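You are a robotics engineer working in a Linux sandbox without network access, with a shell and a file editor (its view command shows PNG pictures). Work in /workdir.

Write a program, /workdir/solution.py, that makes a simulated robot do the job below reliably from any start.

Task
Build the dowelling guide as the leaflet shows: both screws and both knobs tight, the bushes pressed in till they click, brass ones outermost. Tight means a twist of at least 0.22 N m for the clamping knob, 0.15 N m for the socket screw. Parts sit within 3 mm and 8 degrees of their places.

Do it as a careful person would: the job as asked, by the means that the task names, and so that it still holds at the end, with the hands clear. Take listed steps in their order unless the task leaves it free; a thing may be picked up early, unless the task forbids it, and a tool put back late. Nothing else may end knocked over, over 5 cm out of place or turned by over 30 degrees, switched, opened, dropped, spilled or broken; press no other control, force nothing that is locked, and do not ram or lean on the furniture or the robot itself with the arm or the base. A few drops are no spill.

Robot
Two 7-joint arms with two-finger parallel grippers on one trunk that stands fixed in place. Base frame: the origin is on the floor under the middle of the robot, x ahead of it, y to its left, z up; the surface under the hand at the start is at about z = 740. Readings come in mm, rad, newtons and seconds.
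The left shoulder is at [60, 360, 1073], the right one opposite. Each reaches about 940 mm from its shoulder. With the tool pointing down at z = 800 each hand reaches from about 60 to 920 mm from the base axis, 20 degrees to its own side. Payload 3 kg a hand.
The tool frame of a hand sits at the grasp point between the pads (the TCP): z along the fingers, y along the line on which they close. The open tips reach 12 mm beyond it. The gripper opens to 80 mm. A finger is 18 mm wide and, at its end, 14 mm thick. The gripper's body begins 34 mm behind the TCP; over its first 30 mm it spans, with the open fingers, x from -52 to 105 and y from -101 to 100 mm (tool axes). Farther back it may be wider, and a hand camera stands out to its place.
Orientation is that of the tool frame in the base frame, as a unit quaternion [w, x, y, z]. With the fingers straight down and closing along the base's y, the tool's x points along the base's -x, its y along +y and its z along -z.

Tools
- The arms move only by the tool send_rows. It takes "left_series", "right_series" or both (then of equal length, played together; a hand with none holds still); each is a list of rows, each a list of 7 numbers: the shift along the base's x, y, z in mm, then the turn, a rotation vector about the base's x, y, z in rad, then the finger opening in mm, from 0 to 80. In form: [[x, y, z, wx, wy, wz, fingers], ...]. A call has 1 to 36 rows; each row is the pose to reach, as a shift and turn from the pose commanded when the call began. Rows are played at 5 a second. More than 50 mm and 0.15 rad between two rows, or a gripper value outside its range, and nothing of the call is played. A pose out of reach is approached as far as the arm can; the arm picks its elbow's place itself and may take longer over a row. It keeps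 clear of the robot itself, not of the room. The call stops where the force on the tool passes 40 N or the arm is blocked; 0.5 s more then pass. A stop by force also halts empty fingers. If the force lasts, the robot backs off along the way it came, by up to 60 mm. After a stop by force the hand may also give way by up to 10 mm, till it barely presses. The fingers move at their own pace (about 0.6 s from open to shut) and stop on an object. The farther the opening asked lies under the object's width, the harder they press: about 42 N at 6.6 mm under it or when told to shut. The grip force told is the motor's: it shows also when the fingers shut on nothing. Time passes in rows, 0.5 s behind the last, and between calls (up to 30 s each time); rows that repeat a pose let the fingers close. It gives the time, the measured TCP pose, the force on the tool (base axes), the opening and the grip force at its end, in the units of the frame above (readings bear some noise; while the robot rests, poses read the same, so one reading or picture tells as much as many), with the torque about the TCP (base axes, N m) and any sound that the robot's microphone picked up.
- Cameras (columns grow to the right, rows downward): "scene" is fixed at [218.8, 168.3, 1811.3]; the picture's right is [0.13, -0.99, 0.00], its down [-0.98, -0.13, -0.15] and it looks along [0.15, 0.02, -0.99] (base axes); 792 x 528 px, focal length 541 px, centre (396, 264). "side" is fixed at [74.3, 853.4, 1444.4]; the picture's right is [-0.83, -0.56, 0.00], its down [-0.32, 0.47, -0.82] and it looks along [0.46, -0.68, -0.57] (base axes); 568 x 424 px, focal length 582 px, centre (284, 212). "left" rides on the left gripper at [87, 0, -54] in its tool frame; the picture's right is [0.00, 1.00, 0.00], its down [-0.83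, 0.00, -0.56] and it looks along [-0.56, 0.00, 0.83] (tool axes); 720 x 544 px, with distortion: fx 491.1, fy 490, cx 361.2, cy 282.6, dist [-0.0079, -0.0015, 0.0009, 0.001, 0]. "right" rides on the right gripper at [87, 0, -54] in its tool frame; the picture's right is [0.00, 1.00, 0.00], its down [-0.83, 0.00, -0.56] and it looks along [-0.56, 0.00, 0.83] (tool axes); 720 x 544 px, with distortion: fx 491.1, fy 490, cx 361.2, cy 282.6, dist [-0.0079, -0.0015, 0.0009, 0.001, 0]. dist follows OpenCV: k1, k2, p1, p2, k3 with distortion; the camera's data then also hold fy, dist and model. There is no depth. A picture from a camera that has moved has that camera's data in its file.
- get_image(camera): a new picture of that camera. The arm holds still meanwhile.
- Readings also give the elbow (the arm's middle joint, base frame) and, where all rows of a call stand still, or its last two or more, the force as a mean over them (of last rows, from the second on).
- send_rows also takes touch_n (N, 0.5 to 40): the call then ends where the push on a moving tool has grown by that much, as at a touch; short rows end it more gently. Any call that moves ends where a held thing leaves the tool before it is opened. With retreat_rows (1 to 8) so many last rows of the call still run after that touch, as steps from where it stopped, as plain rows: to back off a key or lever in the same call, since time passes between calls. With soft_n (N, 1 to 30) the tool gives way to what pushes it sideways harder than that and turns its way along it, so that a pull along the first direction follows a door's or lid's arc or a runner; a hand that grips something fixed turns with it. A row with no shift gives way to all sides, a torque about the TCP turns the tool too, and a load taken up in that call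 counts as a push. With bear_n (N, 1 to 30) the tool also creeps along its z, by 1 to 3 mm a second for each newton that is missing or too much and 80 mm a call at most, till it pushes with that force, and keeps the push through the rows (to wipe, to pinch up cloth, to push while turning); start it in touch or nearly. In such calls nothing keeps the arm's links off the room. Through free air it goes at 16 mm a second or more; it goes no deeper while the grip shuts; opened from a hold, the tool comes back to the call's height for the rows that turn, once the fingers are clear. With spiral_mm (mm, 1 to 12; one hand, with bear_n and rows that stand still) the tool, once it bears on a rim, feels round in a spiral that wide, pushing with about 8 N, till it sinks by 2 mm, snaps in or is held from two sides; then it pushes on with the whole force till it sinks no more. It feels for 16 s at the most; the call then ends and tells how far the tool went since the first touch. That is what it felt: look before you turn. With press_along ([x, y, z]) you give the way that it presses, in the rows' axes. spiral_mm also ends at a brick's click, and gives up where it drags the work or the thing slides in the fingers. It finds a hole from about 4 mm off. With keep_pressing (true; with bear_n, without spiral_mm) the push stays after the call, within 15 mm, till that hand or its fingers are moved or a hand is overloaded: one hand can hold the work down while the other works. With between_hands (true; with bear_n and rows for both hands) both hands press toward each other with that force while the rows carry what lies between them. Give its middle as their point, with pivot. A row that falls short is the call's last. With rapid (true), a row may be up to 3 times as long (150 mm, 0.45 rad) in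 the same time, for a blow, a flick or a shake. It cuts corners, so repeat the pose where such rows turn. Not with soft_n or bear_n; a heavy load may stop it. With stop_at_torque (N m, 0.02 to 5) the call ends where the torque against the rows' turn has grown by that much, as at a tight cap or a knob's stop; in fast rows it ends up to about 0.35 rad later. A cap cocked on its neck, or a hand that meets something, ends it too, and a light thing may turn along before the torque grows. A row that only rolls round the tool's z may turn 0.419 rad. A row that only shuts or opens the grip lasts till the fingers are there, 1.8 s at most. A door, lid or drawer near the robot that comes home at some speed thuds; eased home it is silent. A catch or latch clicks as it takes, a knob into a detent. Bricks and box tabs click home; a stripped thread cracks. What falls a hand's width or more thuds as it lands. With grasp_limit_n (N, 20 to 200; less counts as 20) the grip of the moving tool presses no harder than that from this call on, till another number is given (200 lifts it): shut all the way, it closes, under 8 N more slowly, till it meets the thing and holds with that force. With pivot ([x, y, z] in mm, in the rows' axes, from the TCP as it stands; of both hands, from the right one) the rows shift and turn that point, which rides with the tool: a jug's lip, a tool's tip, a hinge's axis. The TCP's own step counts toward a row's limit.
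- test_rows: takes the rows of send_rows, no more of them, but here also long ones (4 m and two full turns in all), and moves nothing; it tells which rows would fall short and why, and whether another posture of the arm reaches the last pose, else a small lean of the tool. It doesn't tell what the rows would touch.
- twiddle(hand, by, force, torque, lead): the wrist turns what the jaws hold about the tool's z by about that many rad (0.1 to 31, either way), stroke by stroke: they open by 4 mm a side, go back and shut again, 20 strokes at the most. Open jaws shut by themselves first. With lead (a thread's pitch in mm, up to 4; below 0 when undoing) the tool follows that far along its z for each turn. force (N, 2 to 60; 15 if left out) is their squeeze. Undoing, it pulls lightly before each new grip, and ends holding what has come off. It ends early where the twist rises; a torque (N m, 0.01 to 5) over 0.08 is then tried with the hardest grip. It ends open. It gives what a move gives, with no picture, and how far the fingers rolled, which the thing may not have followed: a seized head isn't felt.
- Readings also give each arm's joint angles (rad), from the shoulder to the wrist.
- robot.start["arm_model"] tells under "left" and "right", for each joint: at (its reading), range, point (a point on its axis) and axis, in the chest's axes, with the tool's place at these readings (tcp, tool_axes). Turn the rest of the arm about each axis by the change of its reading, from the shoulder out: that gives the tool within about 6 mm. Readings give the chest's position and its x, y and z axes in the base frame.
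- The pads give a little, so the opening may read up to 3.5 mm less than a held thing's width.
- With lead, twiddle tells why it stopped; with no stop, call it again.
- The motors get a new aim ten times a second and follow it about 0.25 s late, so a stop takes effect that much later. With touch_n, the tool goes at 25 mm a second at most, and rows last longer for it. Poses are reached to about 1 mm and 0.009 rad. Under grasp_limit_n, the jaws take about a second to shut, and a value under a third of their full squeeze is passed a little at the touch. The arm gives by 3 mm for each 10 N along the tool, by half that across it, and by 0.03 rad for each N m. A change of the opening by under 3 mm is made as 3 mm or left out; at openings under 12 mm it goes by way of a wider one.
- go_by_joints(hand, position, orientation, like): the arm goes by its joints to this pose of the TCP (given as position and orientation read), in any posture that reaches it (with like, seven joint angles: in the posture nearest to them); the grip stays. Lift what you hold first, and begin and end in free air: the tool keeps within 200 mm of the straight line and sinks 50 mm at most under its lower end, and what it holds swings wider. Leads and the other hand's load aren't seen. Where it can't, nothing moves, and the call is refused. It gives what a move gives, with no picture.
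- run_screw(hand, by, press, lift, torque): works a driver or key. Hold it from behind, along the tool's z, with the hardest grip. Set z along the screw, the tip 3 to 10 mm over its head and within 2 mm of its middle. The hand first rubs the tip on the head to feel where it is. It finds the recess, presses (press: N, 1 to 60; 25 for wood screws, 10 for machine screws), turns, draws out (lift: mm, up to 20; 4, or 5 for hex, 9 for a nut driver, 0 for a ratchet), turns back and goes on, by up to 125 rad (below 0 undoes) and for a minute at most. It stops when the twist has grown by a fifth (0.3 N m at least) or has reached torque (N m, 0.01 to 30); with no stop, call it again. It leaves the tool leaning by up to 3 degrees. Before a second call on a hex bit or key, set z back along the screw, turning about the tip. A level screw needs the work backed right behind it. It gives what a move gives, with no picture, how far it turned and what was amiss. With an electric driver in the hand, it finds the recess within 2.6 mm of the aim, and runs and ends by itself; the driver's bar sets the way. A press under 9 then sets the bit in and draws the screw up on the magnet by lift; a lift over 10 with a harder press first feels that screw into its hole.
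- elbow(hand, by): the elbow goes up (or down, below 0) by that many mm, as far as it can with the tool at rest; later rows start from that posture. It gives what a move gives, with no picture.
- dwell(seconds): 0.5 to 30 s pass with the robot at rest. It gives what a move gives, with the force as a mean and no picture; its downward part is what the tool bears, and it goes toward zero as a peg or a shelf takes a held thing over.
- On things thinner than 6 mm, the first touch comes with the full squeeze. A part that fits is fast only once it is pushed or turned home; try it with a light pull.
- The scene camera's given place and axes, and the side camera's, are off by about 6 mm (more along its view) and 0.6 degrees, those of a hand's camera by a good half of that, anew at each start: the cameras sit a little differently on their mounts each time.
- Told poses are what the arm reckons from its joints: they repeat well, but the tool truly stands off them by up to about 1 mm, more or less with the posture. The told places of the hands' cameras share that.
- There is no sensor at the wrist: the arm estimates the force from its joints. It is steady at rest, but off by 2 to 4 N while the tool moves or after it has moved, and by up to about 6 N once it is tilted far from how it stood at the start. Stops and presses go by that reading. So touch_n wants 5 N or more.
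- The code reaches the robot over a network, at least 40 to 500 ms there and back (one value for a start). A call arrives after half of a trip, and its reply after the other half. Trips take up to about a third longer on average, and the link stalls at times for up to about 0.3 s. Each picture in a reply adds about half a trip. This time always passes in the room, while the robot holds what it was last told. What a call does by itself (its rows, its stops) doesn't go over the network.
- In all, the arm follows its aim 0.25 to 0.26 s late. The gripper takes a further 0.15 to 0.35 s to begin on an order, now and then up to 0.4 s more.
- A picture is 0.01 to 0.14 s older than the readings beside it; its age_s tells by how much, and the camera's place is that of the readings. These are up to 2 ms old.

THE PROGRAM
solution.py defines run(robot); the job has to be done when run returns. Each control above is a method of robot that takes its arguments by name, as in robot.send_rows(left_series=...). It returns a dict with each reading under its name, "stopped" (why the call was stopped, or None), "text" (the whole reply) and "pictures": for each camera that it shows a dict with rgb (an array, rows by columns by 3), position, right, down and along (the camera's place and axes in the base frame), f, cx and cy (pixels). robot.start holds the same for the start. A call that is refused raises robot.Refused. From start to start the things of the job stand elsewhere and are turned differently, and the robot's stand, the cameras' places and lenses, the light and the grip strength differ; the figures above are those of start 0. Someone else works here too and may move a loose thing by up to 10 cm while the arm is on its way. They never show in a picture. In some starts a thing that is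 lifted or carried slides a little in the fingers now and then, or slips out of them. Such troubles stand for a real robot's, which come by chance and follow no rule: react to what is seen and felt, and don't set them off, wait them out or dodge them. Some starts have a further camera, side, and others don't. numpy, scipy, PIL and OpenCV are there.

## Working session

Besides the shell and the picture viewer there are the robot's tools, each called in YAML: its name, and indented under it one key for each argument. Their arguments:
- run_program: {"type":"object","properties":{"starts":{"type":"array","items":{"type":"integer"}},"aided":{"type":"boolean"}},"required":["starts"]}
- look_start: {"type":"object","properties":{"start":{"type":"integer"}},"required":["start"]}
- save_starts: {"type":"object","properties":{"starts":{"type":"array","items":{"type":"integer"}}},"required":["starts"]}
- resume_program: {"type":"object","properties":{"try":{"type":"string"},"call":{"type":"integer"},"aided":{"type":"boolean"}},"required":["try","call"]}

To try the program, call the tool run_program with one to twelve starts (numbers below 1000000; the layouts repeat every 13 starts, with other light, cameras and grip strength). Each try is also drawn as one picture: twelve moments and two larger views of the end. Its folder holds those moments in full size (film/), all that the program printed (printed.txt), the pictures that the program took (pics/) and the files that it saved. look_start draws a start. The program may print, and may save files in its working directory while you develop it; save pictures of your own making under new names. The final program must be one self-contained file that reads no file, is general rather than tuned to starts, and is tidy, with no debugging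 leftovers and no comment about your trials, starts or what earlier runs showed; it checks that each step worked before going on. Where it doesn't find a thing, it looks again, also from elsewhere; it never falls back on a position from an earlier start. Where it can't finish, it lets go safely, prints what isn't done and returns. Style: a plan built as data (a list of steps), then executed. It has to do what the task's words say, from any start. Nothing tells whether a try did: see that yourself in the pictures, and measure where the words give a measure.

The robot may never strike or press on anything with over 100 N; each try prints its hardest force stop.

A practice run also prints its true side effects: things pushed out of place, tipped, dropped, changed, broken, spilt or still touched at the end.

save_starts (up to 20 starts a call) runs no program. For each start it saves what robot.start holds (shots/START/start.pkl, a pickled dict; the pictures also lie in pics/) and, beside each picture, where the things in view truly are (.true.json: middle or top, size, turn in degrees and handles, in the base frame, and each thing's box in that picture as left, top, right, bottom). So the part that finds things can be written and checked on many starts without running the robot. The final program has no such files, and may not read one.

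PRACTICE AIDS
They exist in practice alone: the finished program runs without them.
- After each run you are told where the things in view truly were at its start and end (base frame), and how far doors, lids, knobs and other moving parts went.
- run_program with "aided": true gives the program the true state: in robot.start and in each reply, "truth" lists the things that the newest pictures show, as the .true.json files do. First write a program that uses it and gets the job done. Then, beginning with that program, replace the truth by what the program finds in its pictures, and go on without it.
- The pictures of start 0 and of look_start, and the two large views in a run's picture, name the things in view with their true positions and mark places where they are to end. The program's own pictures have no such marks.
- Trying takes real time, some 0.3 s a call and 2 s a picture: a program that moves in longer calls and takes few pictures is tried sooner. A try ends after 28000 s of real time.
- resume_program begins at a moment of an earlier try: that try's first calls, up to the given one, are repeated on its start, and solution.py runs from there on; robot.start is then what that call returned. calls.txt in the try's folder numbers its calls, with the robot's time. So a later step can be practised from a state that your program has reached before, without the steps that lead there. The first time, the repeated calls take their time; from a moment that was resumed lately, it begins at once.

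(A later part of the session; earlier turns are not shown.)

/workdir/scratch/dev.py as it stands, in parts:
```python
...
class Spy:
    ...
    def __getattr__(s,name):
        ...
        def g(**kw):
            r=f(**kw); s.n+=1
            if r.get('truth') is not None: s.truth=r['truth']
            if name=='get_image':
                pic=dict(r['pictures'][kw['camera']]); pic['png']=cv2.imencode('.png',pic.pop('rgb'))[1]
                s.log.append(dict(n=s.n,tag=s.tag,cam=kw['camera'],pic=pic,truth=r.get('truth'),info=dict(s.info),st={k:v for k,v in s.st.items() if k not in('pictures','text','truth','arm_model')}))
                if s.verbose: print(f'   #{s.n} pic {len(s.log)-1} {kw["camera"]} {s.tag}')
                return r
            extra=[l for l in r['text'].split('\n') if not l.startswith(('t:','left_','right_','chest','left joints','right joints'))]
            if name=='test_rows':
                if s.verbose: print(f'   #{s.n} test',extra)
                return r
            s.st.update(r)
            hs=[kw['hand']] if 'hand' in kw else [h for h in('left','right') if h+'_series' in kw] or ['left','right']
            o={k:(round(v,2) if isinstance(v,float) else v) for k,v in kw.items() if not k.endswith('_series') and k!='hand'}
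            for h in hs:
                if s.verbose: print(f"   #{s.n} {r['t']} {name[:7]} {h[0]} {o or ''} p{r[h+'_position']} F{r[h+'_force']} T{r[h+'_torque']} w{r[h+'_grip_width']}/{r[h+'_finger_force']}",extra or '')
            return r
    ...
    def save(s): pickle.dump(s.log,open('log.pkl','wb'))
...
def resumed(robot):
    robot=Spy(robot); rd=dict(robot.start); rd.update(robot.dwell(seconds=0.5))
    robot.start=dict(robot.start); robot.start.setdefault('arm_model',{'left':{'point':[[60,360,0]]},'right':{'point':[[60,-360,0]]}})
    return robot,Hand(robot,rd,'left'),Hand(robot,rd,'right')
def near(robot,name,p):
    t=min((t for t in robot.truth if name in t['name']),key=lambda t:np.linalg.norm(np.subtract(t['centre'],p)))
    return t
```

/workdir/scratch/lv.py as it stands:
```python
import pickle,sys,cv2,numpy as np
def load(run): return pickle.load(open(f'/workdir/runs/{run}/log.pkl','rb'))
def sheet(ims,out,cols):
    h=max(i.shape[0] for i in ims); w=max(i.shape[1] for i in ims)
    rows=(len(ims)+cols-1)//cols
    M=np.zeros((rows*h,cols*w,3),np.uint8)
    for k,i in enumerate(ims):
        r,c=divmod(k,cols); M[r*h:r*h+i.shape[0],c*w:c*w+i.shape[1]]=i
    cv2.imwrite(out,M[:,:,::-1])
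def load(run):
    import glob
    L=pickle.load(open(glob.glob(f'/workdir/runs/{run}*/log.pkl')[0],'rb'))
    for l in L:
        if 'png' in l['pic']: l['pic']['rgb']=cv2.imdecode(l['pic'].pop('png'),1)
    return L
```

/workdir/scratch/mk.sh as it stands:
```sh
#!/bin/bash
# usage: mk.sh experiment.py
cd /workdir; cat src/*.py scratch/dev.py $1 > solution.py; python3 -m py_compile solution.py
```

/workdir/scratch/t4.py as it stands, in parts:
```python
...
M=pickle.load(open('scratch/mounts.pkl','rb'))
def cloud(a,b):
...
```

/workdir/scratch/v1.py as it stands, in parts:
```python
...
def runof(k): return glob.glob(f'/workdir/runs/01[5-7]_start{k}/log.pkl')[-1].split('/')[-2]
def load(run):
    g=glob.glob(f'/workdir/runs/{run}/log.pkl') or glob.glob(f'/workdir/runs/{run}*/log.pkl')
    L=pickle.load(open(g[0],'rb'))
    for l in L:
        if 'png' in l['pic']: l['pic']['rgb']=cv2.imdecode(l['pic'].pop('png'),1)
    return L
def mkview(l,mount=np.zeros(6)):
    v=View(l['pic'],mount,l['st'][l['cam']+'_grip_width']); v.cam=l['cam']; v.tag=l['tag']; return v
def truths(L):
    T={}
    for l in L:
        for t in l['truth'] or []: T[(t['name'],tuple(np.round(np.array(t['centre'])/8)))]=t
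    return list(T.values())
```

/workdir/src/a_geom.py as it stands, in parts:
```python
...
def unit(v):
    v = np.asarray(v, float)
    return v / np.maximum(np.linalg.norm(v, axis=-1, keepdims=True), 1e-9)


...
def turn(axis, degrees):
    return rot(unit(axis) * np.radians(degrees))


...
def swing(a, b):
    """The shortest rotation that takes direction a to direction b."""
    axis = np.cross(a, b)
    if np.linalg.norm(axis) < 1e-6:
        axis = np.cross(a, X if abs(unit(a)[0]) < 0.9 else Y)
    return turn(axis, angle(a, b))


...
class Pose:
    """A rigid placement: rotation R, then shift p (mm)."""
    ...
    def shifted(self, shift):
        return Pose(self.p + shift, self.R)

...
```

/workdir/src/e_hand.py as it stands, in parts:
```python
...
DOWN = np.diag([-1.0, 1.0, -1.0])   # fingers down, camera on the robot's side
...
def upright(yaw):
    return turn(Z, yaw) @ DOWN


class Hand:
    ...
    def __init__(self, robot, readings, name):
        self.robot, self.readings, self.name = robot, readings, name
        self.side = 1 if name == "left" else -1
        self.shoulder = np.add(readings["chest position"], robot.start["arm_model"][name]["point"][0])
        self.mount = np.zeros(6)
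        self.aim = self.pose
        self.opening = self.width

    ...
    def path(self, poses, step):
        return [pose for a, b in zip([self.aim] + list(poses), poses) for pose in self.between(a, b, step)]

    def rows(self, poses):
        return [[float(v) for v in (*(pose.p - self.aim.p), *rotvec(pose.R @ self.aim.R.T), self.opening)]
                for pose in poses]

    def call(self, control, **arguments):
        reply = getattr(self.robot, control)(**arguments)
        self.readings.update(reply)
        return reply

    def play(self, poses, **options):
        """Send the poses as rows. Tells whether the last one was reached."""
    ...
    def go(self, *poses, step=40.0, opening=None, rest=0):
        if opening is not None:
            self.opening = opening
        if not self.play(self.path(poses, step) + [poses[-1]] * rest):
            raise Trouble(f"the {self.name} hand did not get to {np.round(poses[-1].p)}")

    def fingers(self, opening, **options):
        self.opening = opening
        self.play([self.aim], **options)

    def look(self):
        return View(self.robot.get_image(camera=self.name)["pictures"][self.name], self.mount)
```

View /workdir/scratch/m1.png

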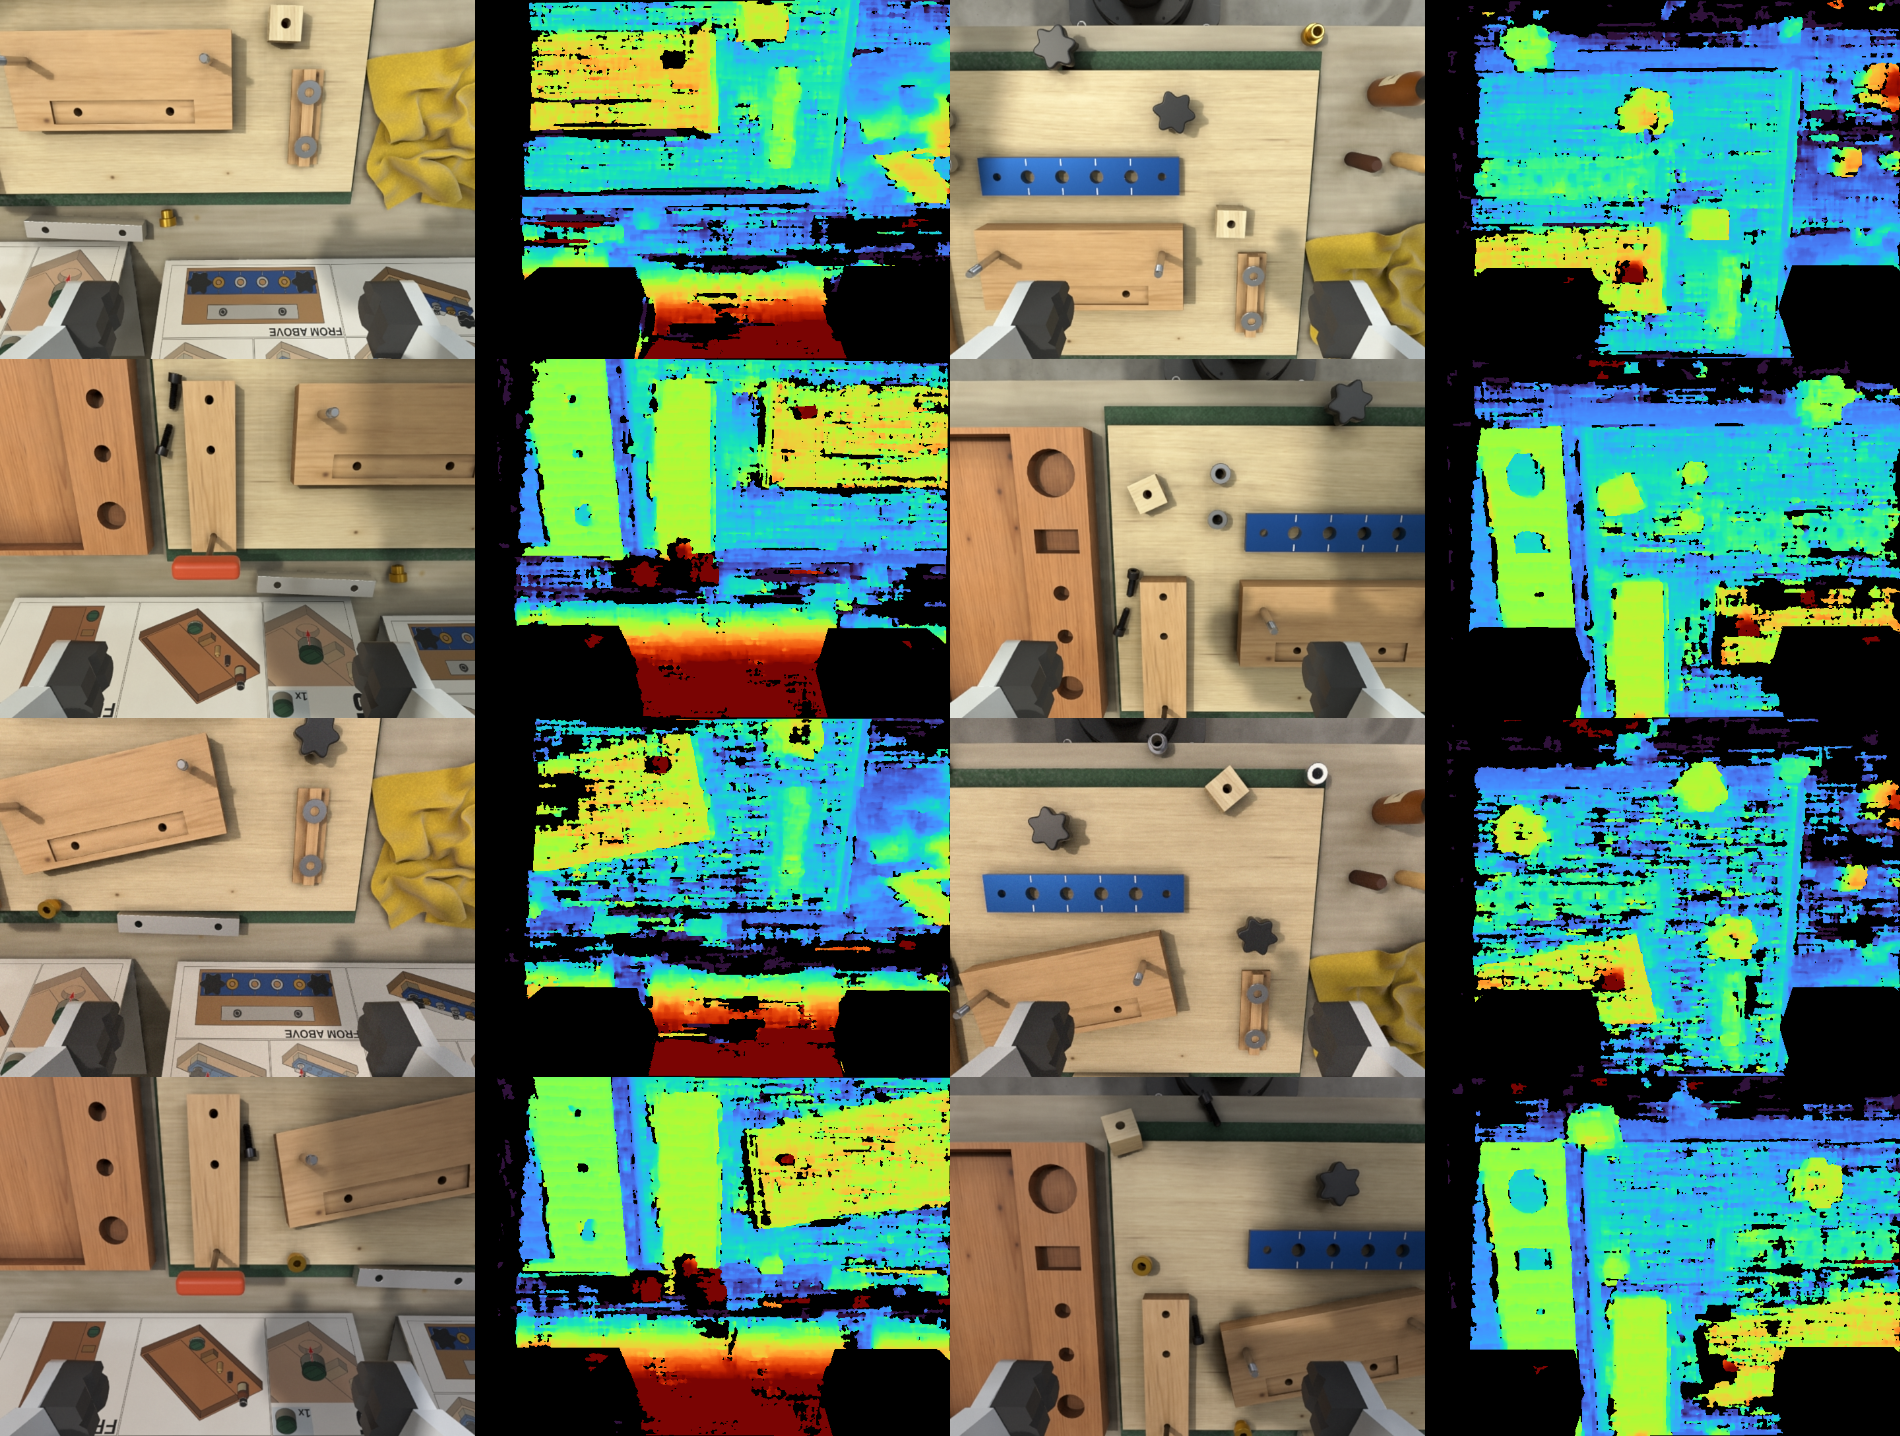

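```bash
cd /workdir; cat > scratch/t5.py <<'E'
__name__='x'
exec(open('/workdir/scratch/t4.py').read())
C={0:(382,115),1:(432,65),2:(482,-85),3:(382,115),5:(432,65),6:(432,-35),7:(432,65),8:(482,-85),9:(482,-35),10:(432,15),11:(382,65),12:(482,-85)}
rng=np.random.default_rng(0)
for k in C:
    L=load(runof(k)); V=[mkview(l,M[k,l['cam']]) for l in L if l['tag'] in('far','near')]
    s=f'{k}'
    for a,b in list(zip(V[::2],V[1::2]))[::2]:
        P,g,a=cloud(a,b); Q=P[g]-[C[k][0]+99,C[k][1],740]
        Q=Q[(Q[:,0]>170)&(Q[:,2]>15)]
        best=None
        for it in range(200):
            t=Q[rng.choice(len(Q),3)]; n=unit(np.cross(t[1]-t[0],t[2]-t[0])); inl=abs((Q-t[0])@n)<2
            if best is None or inl.sum()>best.sum(): best=inl
        I=Q[best]; c=np.linalg.lstsq(np.c_[np.ones(len(I)),I[:,1:]],I[:,0],rcond=None)[0]
        s+=f'  | x={c[0]:.0f}+{c[1]:.3f}y+{c[2]:.3f}z lean {np.degrees(np.arctan(c[2])):.1f} n={best.sum()} y {np.percentile(I[:,1],[1,99]).round()} z {I[:,2].max():.0f}'
    P,g,a=cloud(V[4],V[5]); Q=P[g]-[C[k][0]+99,C[k][1],0]
    for nm,(x0,x1,y0,y1) in dict(stand=(0,80,-205,-175),caddy=(0,80,-300,-275),board=(-30,60,-150,-125),base=(-30,0,-70,-40)).items():
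        m=(Q[:,0]>x0)&(Q[:,0]<x1)&(Q[:,1]>y0)&(Q[:,1]<y1); s+=f' {nm} {np.median(Q[m,2]):.1f}'
    print(s)
E
python3 scratch/t5.py
```

```text
0  | x=229+-0.096y+0.565z lean 29.5 n=20587 y [ 18. 374.] z 107  | x=189+-0.001y+0.597z lean 30.8 n=25909 y [-396.  -26.] z 124 stand 773.4 caddy 769.3 board 753.3 base 776.2
1  | x=191+0.010y+0.597z lean 30.8 n=22368 y [-111.  352.] z 118  | x=191+0.008y+0.570z lean 29.7 n=35069 y [-382.  101.] z 125 stand 773.6 caddy 769.2 board 760.7 base 777.2
2  | x=203+0.076y+0.573z lean 29.8 n=20914 y [-21. 322.] z 107  | x=188+0.001y+0.589z lean 30.5 n=33364 y [-386.  -21.] z 120 stand 774.2 caddy 770.4 board 752.6 base 776.1
3  | x=197+-0.008y+0.591z lean 30.6 n=25259 y [ 24. 266.] z 118  | x=186+-0.003y+0.587z lean 30.4 n=29555 y [-393.  -22.] z 124 stand 774.8 caddy 770.5 board 756.3 base 779.1
5  | x=206+-0.001y+0.565z lean 29.5 n=21067 y [ 33. 318.] z 110  | x=189+-0.004y+0.570z lean 29.7 n=22505 y [-391.  -20.] z 121 stand 773.4 caddy 768.2 board 755.9 base 774.9
6  | x=215+-0.061y+0.562z lean 29.3 n=26542 y [ 36. 316.] z 116  | x=189+-0.003y+0.578z lean 30.0 n=31892 y [-392.   71.] z 122 stand 772.6 caddy 767.5 board 753.4 base 775.9
7  | x=214+0.032y+0.594z lean 30.7 n=21875 y [ 33. 243.] z 108  | x=186+-0.013y+0.598z lean 30.9 n=29666 y [-393.  -22.] z 122 stand 773.8 caddy 769.3 board 750.8 base 775.8
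8  | x=161+0.009y+0.571z lean 29.7 n=40827 y [  3. 366.] z 137  | x=189+-0.002y+0.580z lean 30.1 n=34077 y [-352.  -25.] z 117 stand 772.8 caddy 768.6 board 755.9 base 777.1
9  | x=204+0.039y+0.550z lean 28.8 n=18337 y [ 31. 283.] z 110  | x=189+-0.005y+0.581z lean 30.2 n=28790 y [-361.  -19.] z 118 stand 773.5 caddy 768.9 board 755.6 base 777.6
10  | x=214+-0.018y+0.596z lean 30.8 n=14996 y [ 24. 240.] z 109  | x=188+-0.001y+0.581z lean 30.2 n=32730 y [-384.  -26.] z 123 stand 774.3 caddy 770.3 board 756.5 base 779.8
11  | x=188+0.008y+0.560z lean 29.2 n=31475 y [-100.  330.] z 125  | x=188+-0.003y+0.591z lean 30.6 n=20336 y [-346.  107.] z 123 stand 774.0 caddy 770.0 board 752.2 base 769.4
12  | x=227+-0.146y+0.562z lean 29.3 n=28145 y [ 10. 365.] z 114  | x=187+-0.008y+0.578z lean 30.0 n=31072 y [-350.  -26.] z 122 stand 774.0 caddy 769.1 board 753.5 base 778.9
```

View /workdir/shots/10/pics/000_side.png

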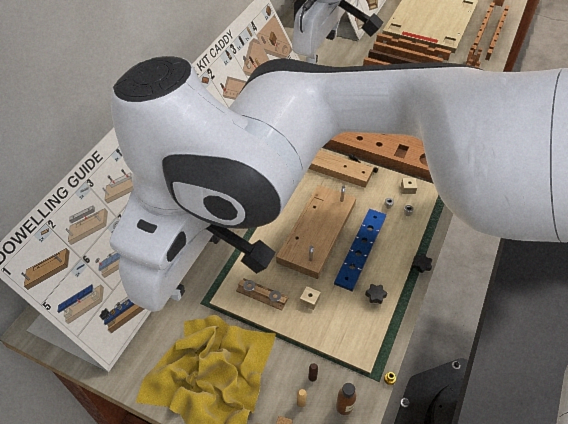

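```bash
cd /workdir; tail -12 runs/014_start0/calls.txt | cut -c1-200; tail -12 runs/014_start0/printed.txt | cut -c1-300; python3 - <<'E'
exec(open('/workdir/scratch/v1.py').read())
seen={}
for k in (0,1,5,7,12):
    for t in truths(load(runof(k))): seen.setdefault(t['name'],t)
for n,t in seen.items(): print(n,t['centre'],t['size'],t['yaw'],t['foot_top_z'])
E
```

```text
165 268.5 s send_rows
166 269.7 s send_rows
167 270.8 s send_rows
168 270.9 s get_image
169 272.1 s send_rows
170 273.2 s send_rows
171 274.4 s send_rows
172 275.7 s send_rows
173 275.8 s get_image
174 277.1 s send_rows
175 279.6 s send_rows
176 280.6 s send_rows
step 81 80.2 [0.85, 0.17, 0.85] [ 0.4  4.  18. ] 36.5 []
step 84 83.3 [0.5, 0.24, 0.63] [-1.4  3.  20.5] 36.5 []
=> knob [464.0, 201.0, 825.0] -103.0 0 [812.0, 838.0] base [478.0, 114.0, 788.0] -94.0 spacer 172.0 hand 15.9 171
step 87 86.1 [-0.81, 0.33, 0.53] [-2.9  6.  22.3] 36.5 []
step 90 88.9 [-0.68, 0.21, 0.76] [-1.8  5.1 21. ] 36.5 []
step 93 91.8 [-0.34, 0.51, 0.63] [-1.2  2.7 22.7] 36.5 []
step 96 94.7 [0.92, -0.29, 0.81] [-1.8  0.7 18. ] 36.6 []
=> knob [464.0, 201.0, 825.0] -114.0 0 [812.0, 838.0] base [476.0, 114.0, 788.0] -95.0 spacer 171.0 hand 4.5 196
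step 99 98.0 [0.72, -0.17, 0.85] [-0.2  0.8 18.1] 36.6 []
   #46 279.6 send_ro l  p[463.1, 200.9, 837.9] F[-0.7, -0.1, -0.2] T[0.03, 0.07, -0.04] w49.6/0.1 ['stops so far: 5, the hardest at 48 N']
   #47 280.6 send_ro l  p[460.8, 201.6, 890.3] F[-0.6, 0.1, -0.5] T[-0.13, 0.03, -0.14] w49.6/0.0 ['stops so far: 5, the hardest at 48 N']
the left hand did not get to [462. 202. 894.]
dowelling guide base [481.0, 115.0, 788.0] [216.0, 92.0, 72.0] -90.0 [752.0, 824.0]
aluminium stop bar [576.0, 126.0, 761.0] [140.0, 22.0, 18.0] -86.0 [752.0, 770.0]
blue guide plate [382.0, 115.0, 757.0] [208.0, 40.0, 10.0] -90.0 [752.0, 762.0]
spacer block [345.0, 270.0, 763.0] [30.0, 30.0, 22.0] -128.0 [752.0, 774.0]
wide washer [492.0, 300.0, 767.0] [24.0, 24.0, 2.0] -90.0 [766.0, 768.0]
clamping knob [423.0, 313.0, 765.0] [42.0, 37.0, 26.0] 9.0 [752.0, 778.0]
socket screw [627.0, 123.0, 746.0] [13.0, 13.0, 32.0] 168.0 [740.0, 753.0]
brass bush [265.0, 75.0, 753.0] [20.0, 20.0, 20.0] -3.0 [743.0, 762.0]
steel bush [263.0, -12.0, 753.0] [20.0, 20.0, 20.0] 12.0 [743.0, 762.0]
t-handle hex key [582.0, -75.0, 810.0] [56.0, 16.0, 112.0] -90.0 [754.0, 866.0]
forked post [330.0, -461.0, 750.0] [24.0, 20.0, 112.0] 0.0 [740.0, 760.0]
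parts board [440.0, 115.0, 747.0] [490.0, 330.0, 9.0] -90.0 [743.0, 752.0]
dark filler stick [366.0, 407.0, 765.0] [16.0, 16.0, 50.0] 90.0 [740.0, 790.0]
small oil bottle [346.0, 381.0, 781.0] [30.0, 30.0, 83.0] -90.0 [740.0, 823.0]
washer rest [620.0, 100.0, 759.0] [100.0, 32.0, 14.0] 0.0 [752.0, 766.0]
beeswax tin [400.0, 319.0, 757.0] [46.0, 46.0, 34.0] -80.0 [740.0, 774.0]
```

```bash
cd /workdir; python3 - <<'E'
s=open('src/e_hand.py').read()
s=s.replace("self.opening = self.width","self.opening = min(self.width, 80.0)")
s=s.replace('["pictures"][self.name], self.mount)','["pictures"][self.name], self.mount, self.width)')
open('src/e_hand.py','w').write(s)
E
cat > scratch/x8.py <<'E'
def leaned(direction,yaw): return swing(-Z,direction)@upright(yaw)
def run(robot):
    T0=time.time()
    robot,L,R=resumed(robot)
    def rep(H,name,p):
        H.look(); s=near(robot,name,p); b=near(robot,'base',[480,115,788])
        print('=>',s['name'],s['centre'],s['yaw'],s['tilt'],s['foot_top_z'],'base',b['centre'],b['yaw'],round(time.time()-T0))
    try:
        L.go(Pose([420,380,980],upright(-30)),opening=50)
        R.go(Pose([420,-250,980],upright(30)),opening=34)
        robot.verbose=False
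        for H in (L,R):
          for tilt in (45,70,90):
            d=np.array([0,-H.side*np.sin(np.radians(tilt)),-np.cos(np.radians(tilt))]); s=''
            for yaw in range(-210,211,30):
                ps=H.path([Pose([470,H.side*20,960],leaned(d,yaw))],45)
                r=robot.test_rows(**{H.name+'_series':H.rows(ps[:36])})
                if yaw==0 and tilt==90 or yaw==-180: print(H.name,tilt,yaw,r['text'][:400],[k for k in r if k not in('text',)])
                s+=f" {yaw}:{'.' if 'short' in r['text'] else 'OK'}"
            print(H.name,tilt,s)
        robot.verbose=True
        g=Pose([324,-6,775.5],upright(0))
        R.go(Pose([324,-6,900],g.R),g.shifted(45*Z),opening=32); R.play(R.path([g],6),touch_n=8); R.fingers(0); R.go(Pose([324,-6,900],g.R),step=30); R.look()
        robot.tag='side'
        R.go(Pose([430,60,950],DOWN),rest=1)
        Rr=turn(Z,-90)@turn(Y,-50)@DOWN
        L.go(Pose(np.array([430,60,935])-Rr@(np.array([87,0,-54])+200*np.array([-.562,0,.827])),Rr),rest=1); L.look()
        L.go(Pose([420,380,980],upright(-30)))
        b=near(robot,'plate',[461,115,805]); print(b)
        c=np.array(b['centre'])+turn(Z,b['yaw'])@[54,0,0]
        t=Pose([c[0],c[1],810+23.5],upright(b['yaw']+180))
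        R.go(t.shifted(60*Z),t.shifted(3*Z),rest=1); rep(R,'bush',t.p)
        R.play(R.path([t.shifted(-12*Z)],3),touch_n=6); rep(R,'bush',t.p)
        R.play([R.aim]*10,bear_n=15); rep(R,'bush',t.p)
        R.play([R.aim]*10,bear_n=30); rep(R,'bush',t.p)
        R.fingers(30); R.go(R.aim.shifted(15*Z)); R.fingers(0)
        R.play(R.path([Pose([t.p[0],t.p[1],810+9+12-12],t.R)],2),touch_n=38); rep(R,'bush',t.p)
        R.go(R.aim.shifted(60*Z)); rep(R,'bush',t.p)
    except Trouble as e: print(e)
    robot.save()
E
bash scratch/mk.sh scratch/x8.py
```

```text
(no output)
```

resume_program:
  try: "014_start0"
  call: 176
  aided: true

```text
start 0: the program ran to its end; ended at 327 s after 112 calls; force stops 5, the hardest at 48 N; side effects: none; picture: runs/017_start0/film.png
truly, at the start (base frame, mm): dowelling guide base middle [481.0, 115.0, 788.0], turned -90.0 degrees; aluminium stop bar middle [576.0, 126.0, 761.0], turned -86.0 degrees; blue guide plate middle [382.0, 115.0, 757.0], turned -90.0 degrees; spacer block middle [345.0, 270.0, 763.0], turned -128.0 degrees; wide washer middle [492.0, 300.0, 767.0], turned -90.0 degrees; spacer block middle [620.0, -22.0, 754.0], turned 90.0 degrees; wide washer middle [548.0, 300.0, 767.0], turned -90.0 degrees; clamping knob middle [423.0, 313.0, 765.0], turned 9.0 degrees; socket screw middle [627.0, 123.0, 746.0], turned 168.0 degrees; clamping knob middle [286.0, 197.0, 765.0], turned -164.0 degrees; socket screw middle [332.0, -100.0, 757.0], turned -105.0 degrees; brass bush middle [265.0, 75.0, 753.0], turned -3.0 degrees; steel bush middle [263.0, -12.0, 753.0], turned 12.0 degrees; steel bush middle [530.0, 249.0, 762.0], turned 71.0 degrees; brass bush middle [324.0, -6.0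, 762.0], turned -56.0 degrees; t-handle hex key middle [582.0, -75.0, 810.0], turned -90.0 degrees
truly, at the end (base frame, mm): dowelling guide base middle [472.0, 113.0, 788.0], turned -97.0 degrees; aluminium stop bar middle [576.0, 125.0, 761.0], turned -86.0 degrees; blue guide plate middle [452.0, 115.0, 805.0], turned -97.0 degrees; spacer block middle [463.0, 201.0, 789.0], turned 168.0 degrees; spacer block middle [442.0, 30.0, 789.0], turned -6.0 degrees; wide washer middle [441.0, 30.0, 811.0], turned 170.0 degrees; clamping knob middle [464.0, 201.0, 825.0], turned -117.0 degrees; socket screw middle [627.0, 123.0, 746.0], turned 168.0 degrees; clamping knob middle [286.0, 197.0, 765.0], turned -164.0 degrees; socket screw middle [332.0, -101.0, 757.0], turned -105.0 degrees; brass bush middle [265.0, 75.0, 753.0], turned -3.0 degrees; steel bush middle [263.0, -12.0, 753.0], turned 12.0 degrees; steel bush middle [530.0, 248.0, 762.0], turned 71.0 degrees; brass bush middle [445.0, 62.0, 810.0], turned 14.0 degrees; parts board middle [440.0, 114.0, 747.0], turned -90.0 degrees; screw stand middle [516.0, -76.0, 763.0], turned 0.0 degrees
s so far: 5, the hardest at 48 N']
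   #96 303.5 send_ro r  p[324.1, -6.1, 775.2] F[-0.5, -2.3, 0.7] T[0.23, -0.1, 0.04] w18.6/41.9 ['stops so far: 5, the hardest at 48 N']
   #97 305.1 send_ro r  p[323.0, -6.4, 899.8] F[-0.8, -0.9, 0.0] T[0.14, -0.12, -0.06] w18.6/42.2 ['stops so far: 5, the hardest at 48 N']
   #98 pic 0 right 
   #99 307.0 send_ro r  p[429.6, 59.7, 949.9] F[-0.1, -1.8, 0.4] T[0.28, -0.03, -0.04] w18.6/42.1 ['stops so far: 5, the hardest at 48 N']
   #100 310.0 send_ro l  p[430.3, 161.7, 986.9] F[-0.1, 2.3, -1.7] T[-0.33, 0.26, 0.05] w49.6/0.1 ['stops so far: 5, the hardest at 48 N']
   #101 pic 1 left side
   #102 313.1 send_ro l  p[419.5, 380.1, 980.1] F[-0.4, -0.4, -0.3] T[-0.01, -0.03, -0.11] w49.6/0.1 ['stops so far: 5, the hardest at 48 N']
{'name': 'blue guide plate', 'centre': [452.0, 115.0, 805.0], 'size': [208.0, 40.0, 10.0], 'yaw': -98.0, 'tilt': 0, 'foot_top_z': [800.0, 810.0]}
   #103 316.6 send_ro r  p[444.0, 61.0, 836.5] F[-0.2, -1.4, -0.2] T[0.16, -0.07, -0.03] w18.6/41.9 ['stops so far: 5, the hardest at 48 N']
   #104 pic 2 right side
=> brass bush [444.0, 61.0, 824.0] 25.0 0 [814.0, 833.0] base [472.0, 113.0, 788.0] -97.0 56
   #105 318.6 send_ro r {'touch_n': 6} p[444.7, 61.7, 824.6] F[-0.6, -0.4, 2.2] T[0.05, -0.09, 0.02] w18.6/41.7 ['stops so far: 5, the hardest at 48 N', "stopped in row 5 (right hand): the force on the tool changed by as much as was asked; the commanded pose now lies on the row's line, as far along as the tool got"]
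   #106 pic 3 right side
=> brass bush [445.0, 62.0, 811.0] 25.0 0 [802.0, 821.0] base [472.0, 113.0, 788.0] -97.0 64
   #107 321.5 send_ro r {'bear_n': 15} p[444.8, 61.7, 822.4] F[-2.0, -3.9, 14.4] T[0.01, -0.08, 0.02] w17.8/42.1 ['heard: snap', 'stops so far: 5, the hardest at 48 N']
   #108 pic 4 right side
=> brass bush [445.0, 62.0, 810.0] 14.0 0 [800.0, 820.0] base [472.0, 113.0, 788.0] -97.0 76
   #109 324.3 send_ro r {'bear_n': 30} p[445.1, 62.3, 821.9] F[-6.0, -8.4, 30.1] T[-0.05, -0.03, 0.01] w17.8/42.1 ['stops so far: 5, the hardest at 48 N']
   #110 pic 5 right side
=> brass bush [445.0, 62.0, 810.0] 14.0 0 [800.0, 820.0] base [472.0, 113.0, 788.0] -97.0 108
   #111 326.4 send_ro r  p[445.1, 62.3, 822.1] F[-1.7, 0.2, 1.4] T[-0.01, -0.21, -0.01] w29.8/0.0 ['stops so far: 5, the hardest at 48 N']
   #112 327.2 send_ro r  p[444.3, 61.9, 824.2] F[-2.2, 0.4, 0.7] T[0.01, -0.27, -0.1] w29.8/0.0 ['stops so far: 5, the hardest at 48 N']
the right hand did not get to [445.  62. 837.]
```

```bash
cd /workdir; head -c 6000 runs/017_start0/printed.txt | cut -c1-520; python3 - <<'E'
exec(open('/workdir/scratch/v1.py').read())
L=load('017_start0')
sheet([L[i]['pic']['rgb'] for i in (0,1,2,4)],'scratch/m1.png',2)
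for t in truths(L):
    if 'stand' in t['name']: print(t)
E
```

```text
   #1 281.7 dwell l {'seconds': 0.5} p[461.3, 201.5, 890.5] F[-0.9, -0.3, -0.1] T[-0.07, 0.02, -0.1] w49.6/0.1 ['stops so far: 5, the hardest at 48 N']
   #1 281.7 dwell r {'seconds': 0.5} p[420.1, -330.3, 980.0] F[-0.4, -0.1, -0.5] T[0.16, -0.07, -0.09] w80.0/0.1 ['stops so far: 5, the hardest at 48 N']
   #2 283.6 send_ro l  p[419.9, 380.1, 980.3] F[0.4, 1.2, 0.0] T[-0.19, 0.01, 0.01] w49.6/0.1 ['stops so far: 5, the hardest at 48 N']
   #3 285.8 send_ro r  p[419.7, -249.7, 980.4] F[-0.5, -1.3, 0.8] T[0.16, -0.07, -0.13] w33.9/0.1 ['stops so far: 5, the hardest at 48 N']
left 45 -180 every row is in reach ['stopped', 'every row is in reach', 'truth', 'pictures']
left 45  -210:OK -180:OK -150:OK -120:OK -90:OK -60:OK -30:OK 0:OK 30:OK 60:OK 90:OK 120:OK 150:OK 180:OK 210:OK
left 70 -180 every row is in reach ['stopped', 'every row is in reach', 'truth', 'pictures']
left 70  -210:OK -180:OK -150:OK -120:OK -90:OK -60:OK -30:OK 0:OK 30:OK 60:OK 90:OK 120:OK 150:OK 180:OK 210:OK
left 90 -180 every row is in reach ['stopped', 'every row is in reach', 'truth', 'pictures']
left 90 0 every row is in reach ['stopped', 'every row is in reach', 'truth', 'pictures']
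left 90  -210:. -180:OK -150:OK -120:OK -90:OK -60:OK -30:OK 0:OK 30:OK 60:OK 90:OK 120:. 150:. 180:OK 210:OK
right 45 -180 every row is in reach ['stopped', 'every row is in reach', 'truth', 'pictures']
right 45  -210:OK -180:OK -150:OK -120:OK -90:OK -60:OK -30:OK 0:OK 30:OK 60:OK 90:OK 120:OK 150:OK 180:OK 210:OK
right 70 -180 every row is in reach ['stopped', 'every row is in reach', 'truth', 'pictures']
right 70  -210:OK -180:OK -150:OK -120:OK -90:OK -60:OK -30:OK 0:OK 30:OK 60:OK 90:OK 120:OK 150:OK 180:OK 210:OK
right 90 -180 every row is in reach ['stopped', 'every row is in reach', 'truth', 'pictures']
right 90 0 every row is in reach ['stopped', 'every row is in reach', 'truth', 'pictures']
right 90  -210:OK -180:OK -150:. -120:. -90:OK -60:OK -30:OK 0:OK 30:OK 60:OK 90:OK 120:OK 150:OK 180:OK 210:.
   #94 299.7 send_ro r  p[323.8, -5.7, 820.8] F[0.1, -1.8, 1.3] T[0.16, -0.01, -0.04] w30.9/0.1 ['stops so far: 5, the hardest at 48 N']
   #95 302.2 send_ro r {'touch_n': 8} p[324.0, -6.1, 775.4] F[-0.5, -2.3, 0.6] T[0.24, -0.09, 0.04] w30.9/0.1 ['stops so far: 5, the hardest at 48 N']
   #96 303.5 send_ro r  p[324.1, -6.1, 775.2] F[-0.5, -2.3, 0.7] T[0.23, -0.1, 0.04] w18.6/41.9 ['stops so far: 5, the hardest at 48 N']
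   #97 305.1 send_ro r  p[323.0, -6.4, 899.8] F[-0.8, -0.9, 0.0] T[0.14, -0.12, -0.06] w18.6/42.2 ['stops so far: 5, the hardest at 48 N']
   #98 pic 0 right 
   #99 307.0 send_ro r  p[429.6, 59.7, 949.9] F[-0.1, -1.8, 0.4] T[0.28, -0.03, -0.04] w18.6/42.1 ['stops so far: 5, the hardest at 48 N']
   #100 310.0 send_ro l  p[430.3, 161.7, 986.9] F[-0.1, 2.3, -1.7] T[-0.33, 0.26, 0.05] w49.6/0.1 ['stops so far: 5, the hardest at 48 N']
   #101 pic 1 left side
   #102 313.1 send_ro l  p[419.5, 380.1, 980.1] F[-0.4, -0.4, -0.3] T[-0.01, -0.03, -0.11] w49.6/0.1 ['stops so far: 5, the hardest at 48 N']
{'name': 'blue guide plate', 'centre': [452.0, 115.0, 805.0], 'size': [208.0, 40.0, 10.0], 'yaw': -98.0, 'tilt': 0, 'foot_top_z': [800.0, 810.0]}
   #103 316.6 send_ro r  p[444.0, 61.0, 836.5] F[-0.2, -1.4, -0.2] T[0.16, -0.07, -0.03] w18.6/41.9 ['stops so far: 5, the hardest at 48 N']
   #104 pic 2 right side
=> brass bush [444.0, 61.0, 824.0] 25.0 0 [814.0, 833.0] base [472.0, 113.0, 788.0] -97.0 56
   #105 318.6 send_ro r {'touch_n': 6} p[444.7, 61.7, 824.6] F[-0.6, -0.4, 2.2] T[0.05, -0.09, 0.02] w18.6/41.7 ['stops so far: 5, the hardest at 48 N', "stopped in row 5 (right hand): the force on the tool changed by as much as was asked; the commanded pose now lies on the row's line, as far along as the tool got"]
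   #106 pic 3 right side
=> brass bush [445.0, 62.0, 811.0] 25.0 0 [802.0, 821.0] base [472.0, 113.0, 788.0] -97.0 64
   #107 321.5 send_ro r {'bear_n': 15} p[444.8, 61.7, 822.4] F[-2.0, -3.9, 14.4] T[0.01, -0.08, 0.02] w17.8/42.1 ['heard: snap', 'stops so far: 5, the hardest at 48 N']
   #108 pic 4 right side
=> brass bush [445.0, 62.0, 810.0] 14.0 0 [800.0, 820.0] base [472.0, 113.0, 788.0] -97.0 76
   #109 324.3 send_ro r {'bear_n': 30} p[445.1, 62.3, 821.9] F[-6.0, -8.4, 30.1] T[-0.05, -0.03, 0.01] w17.8/42.1 ['stops so far: 5, the hardest at 48 N']
   #110 pic 5 right side
=> brass bush [445.0, 62.0, 810.0] 14.0 0 [800.0, 820.0] base [472.0, 113.0, 788.0] -97.0 108
   #111 326.4 send_ro r  p[445.1, 62.3, 822.1] F[-1.7, 0.2, 1.4] T[-0.01, -0.21, -0.01] w29.8/0.0 ['stops so far: 5, the hardest at 48 N']
   #112 327.2 send_ro r  p[444.3, 61.9, 824.2] F[-2.2, 0.4, 0.7] T[0.01, -0.27, -0.1] w29.8/0.0 ['stops so far: 5, the hardest at 48 N']
the right hand did not get to [445.  62. 837.]
{'name': 'screw stand', 'centre': [516.0, -76.0, 763.0], 'size': [168.0, 48.0, 22.0], 'yaw': 0.0, 'tilt': 0, 'foot_top_z': [752.0, 774.0]}
```

View /workdir/scratch/m1.png

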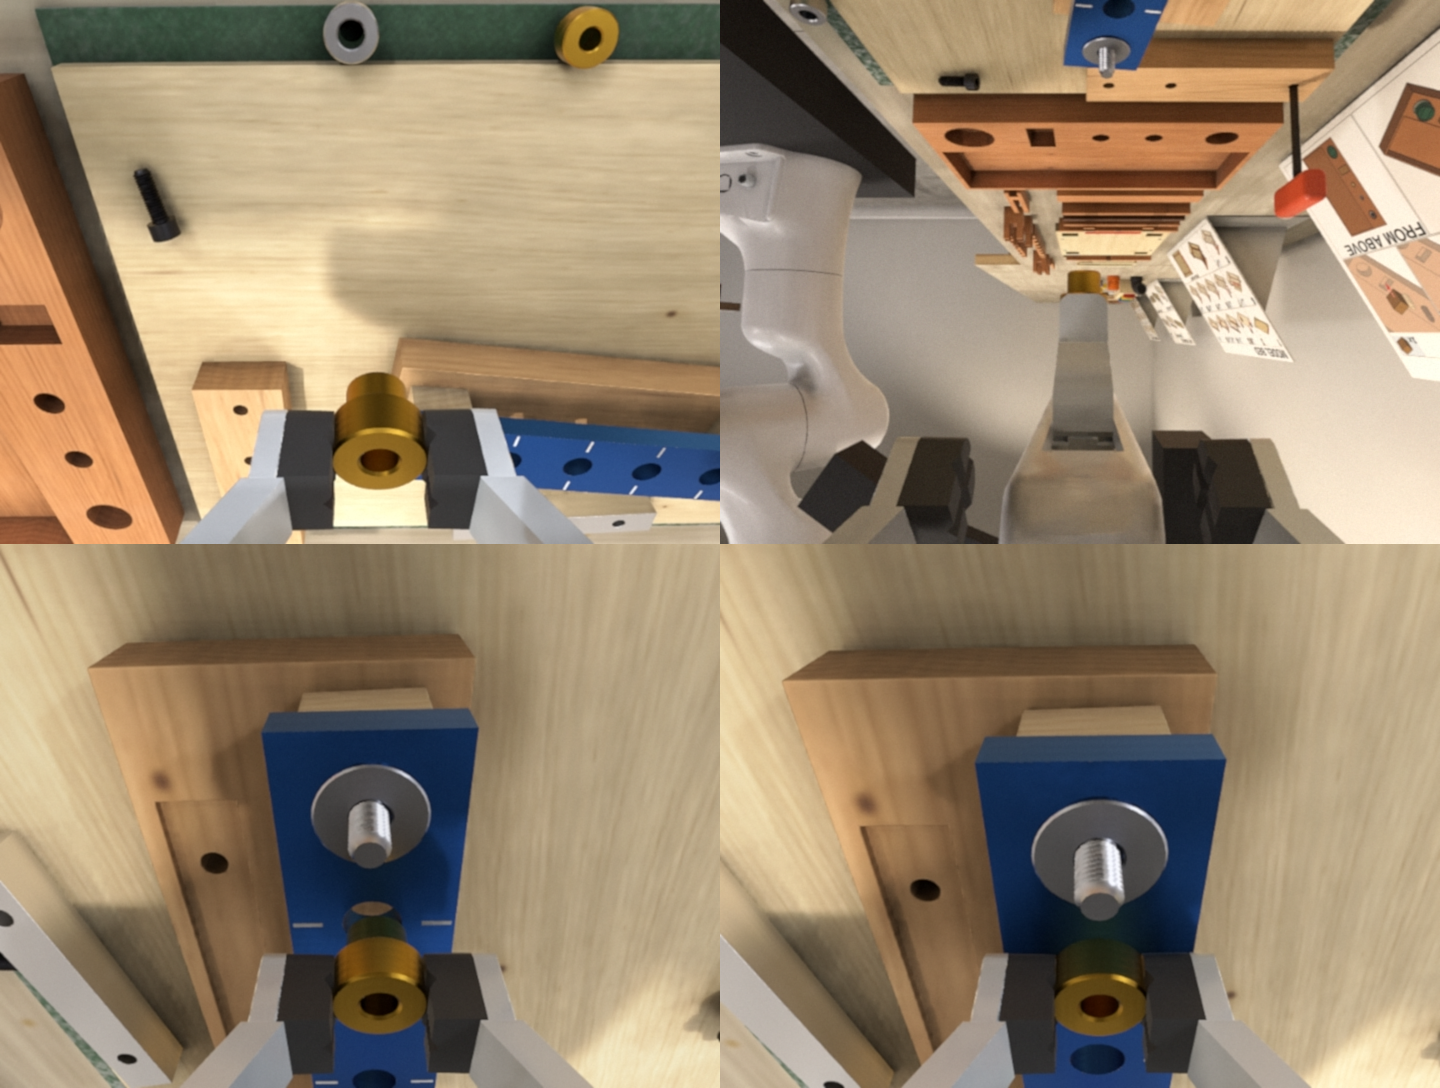

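```bash
cd /workdir; tail -3 runs/017_start0/calls.txt; cat > scratch/x9.py <<'E'
def leaned(direction,yaw): return swing(-Z,direction)@upright(yaw)
def run(robot):
    T0=time.time()
    robot,L,R=resumed(robot)
    def rep(H,name,p):
        H.look(); s=near(robot,name,p); b=near(robot,'base',[480,115,788])
        print('=>',s['name'],s['centre'],s['yaw'],s['tilt'],s['foot_top_z'],'base',b['centre'],b['yaw'],round(time.time()-T0))
    def raw(H,rows,**k):
        print('rows',rows[-1],len(rows)); r=H.call('send_rows',**{H.name+'_series':rows},**k); H.aim=H.pose; return r
    try:
        R.opening=30
        raw(R,[[0,0,15,0,0,0,30]])
        raw(R,[[0,0,0,0,0,0,0]])
        raw(R,[[0,0,-2*k,0,0,0,0] for k in range(1,8)],touch_n=6)
        r=raw(R,[[0,0,0,0,0,0,0]]*6,bear_n=30); print(r['text'])
        R.call('dwell',seconds=0.5)
        raw(R,[[0,0,0,0,0,0,0]]*2)
        raw(R,[[0,0,5,0,0,0,0]]*2)
        raw(R,[[0,0,15,0,0,0,0]]*2)
        raw(R,[[0,0,15,0,0,0,0]]*2)
        R.go(Pose([400,0,920],upright(60)),opening=32)
        g=Pose([263,-12,766.5],upright(0))
        R.go(Pose([263,-12,900],g.R),g.shifted(45*Z),opening=32); R.play(R.path([g],6),touch_n=8); R.fingers(0); R.go(Pose([263,-12,900],g.R),step=30); R.look()
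        # opposed
        c=np.array([450,0,960.])
        Rr=leaned(Y,0); Rl=leaned(-Y,-90)
        R.go(Pose(c-Y*14,Rr),rest=1)
        L.go(Pose(c+Y*60,Rl),opening=28,rest=1); robot.tag='take'; rep(L,'steel',c); R.look()
        L.play(L.path([Pose(c+Y*13,Rl)],8),touch_n=8); L.look(); L.fingers(0); R.fingers(32); R.go(R.aim.shifted(-50*Y)); rep(L,'steel',c); R.look()
        R.play(R.path([Pose(c-Y*14,Rr)],8),touch_n=8); R.fingers(0); L.fingers(28); L.go(L.aim.shifted(50*Y)); rep(R,'steel',c)
        L.go(Pose([420,380,980],upright(-30)))
        b=near(robot,'plate',[461,115,805]); c=np.array([452,115,805])+turn(Z,-97.5)@[18,0,0]
        t=Pose([c[0]+2,c[1]+1,810+23.5],upright(82.5))
        R.go(t.shifted(60*Z),t.shifted(3*Z),rest=1); rep(R,'steel',t.p)
        R.play(R.path([t.shifted(-12*Z)],3),touch_n=6); rep(R,'steel',t.p)
        r=raw(R,[[0,0,0,0,0,0,0]]*3,bear_n=15,spiral_mm=4); print(r['text']); rep(R,'steel',t.p)
        raw(R,[[0,0,0,0,0,0,30]]*2)
        raw(R,[[0,0,15,0,0,0,30]]*2)
        raw(R,[[0,0,15,0,0,0,30]]*2)
        rep(R,'steel',t.p)
    except Trouble as e: print(e)
    robot.save()
E
bash scratch/mk.sh scratch/x9.py; sed -i "s/('t:','left_','right_','chest',/('t:','left_','right_','chest','stops so far',/" scratch/dev.py; bash scratch/mk.sh scratch/x9.py
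```

```text
286 324.4 s get_image
287 326.4 s send_rows
288 327.2 s send_rows
```

resume_program:
  try: "017_start0"
  call: 288
  aided: true

```text
start 0: the program ran to its end; ended at 385 s after 43 calls; force stops 0; side effects: none; picture: runs/018_start0/film.png
truly, at the start (base frame, mm): dowelling guide base middle [481.0, 115.0, 788.0], turned -90.0 degrees; aluminium stop bar middle [576.0, 126.0, 761.0], turned -86.0 degrees; blue guide plate middle [382.0, 115.0, 757.0], turned -90.0 degrees; spacer block middle [345.0, 270.0, 763.0], turned -128.0 degrees; wide washer middle [492.0, 300.0, 767.0], turned -90.0 degrees; spacer block middle [620.0, -22.0, 754.0], turned 90.0 degrees; wide washer middle [548.0, 300.0, 767.0], turned -90.0 degrees; clamping knob middle [423.0, 313.0, 765.0], turned 9.0 degrees; socket screw middle [627.0, 123.0, 746.0], turned 168.0 degrees; clamping knob middle [286.0, 197.0, 765.0], turned -164.0 degrees; socket screw middle [332.0, -100.0, 757.0], turned -105.0 degrees; brass bush middle [265.0, 75.0, 753.0], turned -3.0 degrees; steel bush middle [263.0, -12.0, 753.0], turned 12.0 degrees; steel bush middle [530.0, 249.0, 762.0], turned 71.0 degrees; brass bush middle [324.0, -6.0, 762.0], turned -56.0 degrees; t-handle hex key middle [582.0, -75.0, 810.0], turned -90.0 degrees
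truly, at the end (base frame, mm): dowelling guide base middle [473.0, 114.0, 788.0], turned -97.0 degrees; aluminium stop bar middle [576.0, 125.0, 761.0], turned -86.0 degrees; blue guide plate middle [453.0, 116.0, 805.0], turned -97.0 degrees; spacer block middle [464.0, 202.0, 789.0], turned 169.0 degrees; wide washer middle [464.0, 202.0, 811.0], turned 171.0 degrees; wide washer middle [442.0, 31.0, 811.0], turned 170.0 degrees; clamping knob middle [464.0, 201.0, 825.0], turned -117.0 degrees; socket screw middle [627.0, 123.0, 746.0], turned 168.0 degrees; clamping knob middle [286.0, 197.0, 765.0], turned -164.0 degrees; socket screw middle [332.0, -101.0, 757.0], turned -105.0 degrees; brass bush middle [265.0, 75.0, 753.0], turned -3.0 degrees; steel bush middle [450.0, 98.0, 810.0], turned 106.0 degrees; steel bush middle [530.0, 248.0, 762.0], turned 71.0 degrees; brass bush middle [446.0, 62.0, 810.0], turned 14.0 degrees; parts board middle [440.0, 114.0, 747.0], turned -90.0 degrees; screw stand middle [516.0, -76.0, 763.0], turned 0.0 degrees
0, 113.0, 788.0] -97.0 96
   #36 378.6 send_ro r {'touch_n': 6} p[451.2, 98.8, 831.4] F[0.2, -2.8, 1.1] T[0.24, -0.01, -0.01] w17.8/42.4 ["stopped in row 4 (right hand): the force on the tool changed by as much as was asked; the commanded pose now lies on the row's line, as far along as the tool got"]
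   #37 pic 8 right take
=> steel bush [451.0, 99.0, 818.0] 106.0 1 [808.0, 828.0] base [473.0, 113.0, 788.0] -97.0 102
rows [0, 0, 0, 0, 0, 0, 0] 3
   #38 381.5 send_ro r {'bear_n': 15, 'spiral_mm': 4} p[450.6, 97.9, 823.1] F[-0.9, -1.8, 1.9] T[0.15, 0.02, -0.03] w17.8/42.4 ['the right tool went since the first touch: [-0.9, -0.9, -8.3]', 'heard: snap', 'stopped in row 3 (right hand): it sank and bears again, or is held from two sides; the commanded pose is now the measured one']
t: 381.5
left_position: [419.5, 379.8, 980.1]
left_orientation: [0.0, 0.259, 0.966, 0.002]
left_force: [0.3, -0.3, -0.6]
left_mean force: [0.18, 0.13, -0.78]
left_torque: [-0.03, 0.05, -0.02]
left_grip_width: 28.3
left_finger_force: 0.1
left_joint angles: [0.112, -0.452, -0.176, 2.782, -0.112, 0.808, -0.494]
left_elbow: [-3.0, 381.9, 1392.9]
right_position: [450.6, 97.9, 823.1]
right_orientation: [0.0, -0.659, 0.752, 0.0]
right_force: [-0.9, -1.8, 1.9]
right_mean force: [-2.55, -3.67, 9.14]
right_torque: [0.15, 0.02, -0.03]
right_grip_width: 17.8
right_finger_force: 42.4
right_joint angles: [1.114, 0.55, -0.246, 2.014, 0.227, 0.602, -0.726]
right_elbow: [181.2, -159.9, 1300.9]
right joints allow a turn about the tool's z of: [3.316, -3.665]
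the right tool went since the first touch: [-0.9, -0.9, -8.3]
chest position: [-0.1, 0.1, 1072.9]
chest axes: [[1.0, 0.0, 0.0], [0.0, 1.0, 0.0], [0.0, 0.0, 1.0]]
heard: snap
stops so far: 5, the hardest at 48 N
stopped in row 3 (right hand): it sank and bears again, or is held from two sides; the commanded pose is now the measured one
   #39 pic 9 right take
=> steel bush [450.0, 98.0, 810.0] 106.0 0 [800.0, 820.0] base [473.0, 114.0, 788.0] -97.0 116
rows [0, 0, 0, 0, 0, 0, 30] 2
   #40 383.1 send_ro r  p[450.6, 97.9, 823.1] F[-0.4, -2.0, 1.2] T[0.15, -0.01, -0.03] w29.8/0.0 
rows [0, 0, 15, 0, 0, 0, 30] 2
   #41 384.2 send_ro r  p[450.5, 98.1, 837.8] F[0.1, -1.5, -0.2] T[0.12, 0.03, -0.07] w29.8/0.0 
rows [0, 0, 15, 0, 0, 0, 30] 2
   #42 385.2 send_ro r  p[450.6, 97.8, 853.1] F[0.4, 0.3, -1.0] T[-0.07, -0.01, -0.12] w29.8/0.1 
   #43 pic 10 right take
=> steel bush [450.0, 98.0, 810.0] 106.0 0 [800.0, 820.0] base [473.0, 114.0, 788.0] -97.0 121
```

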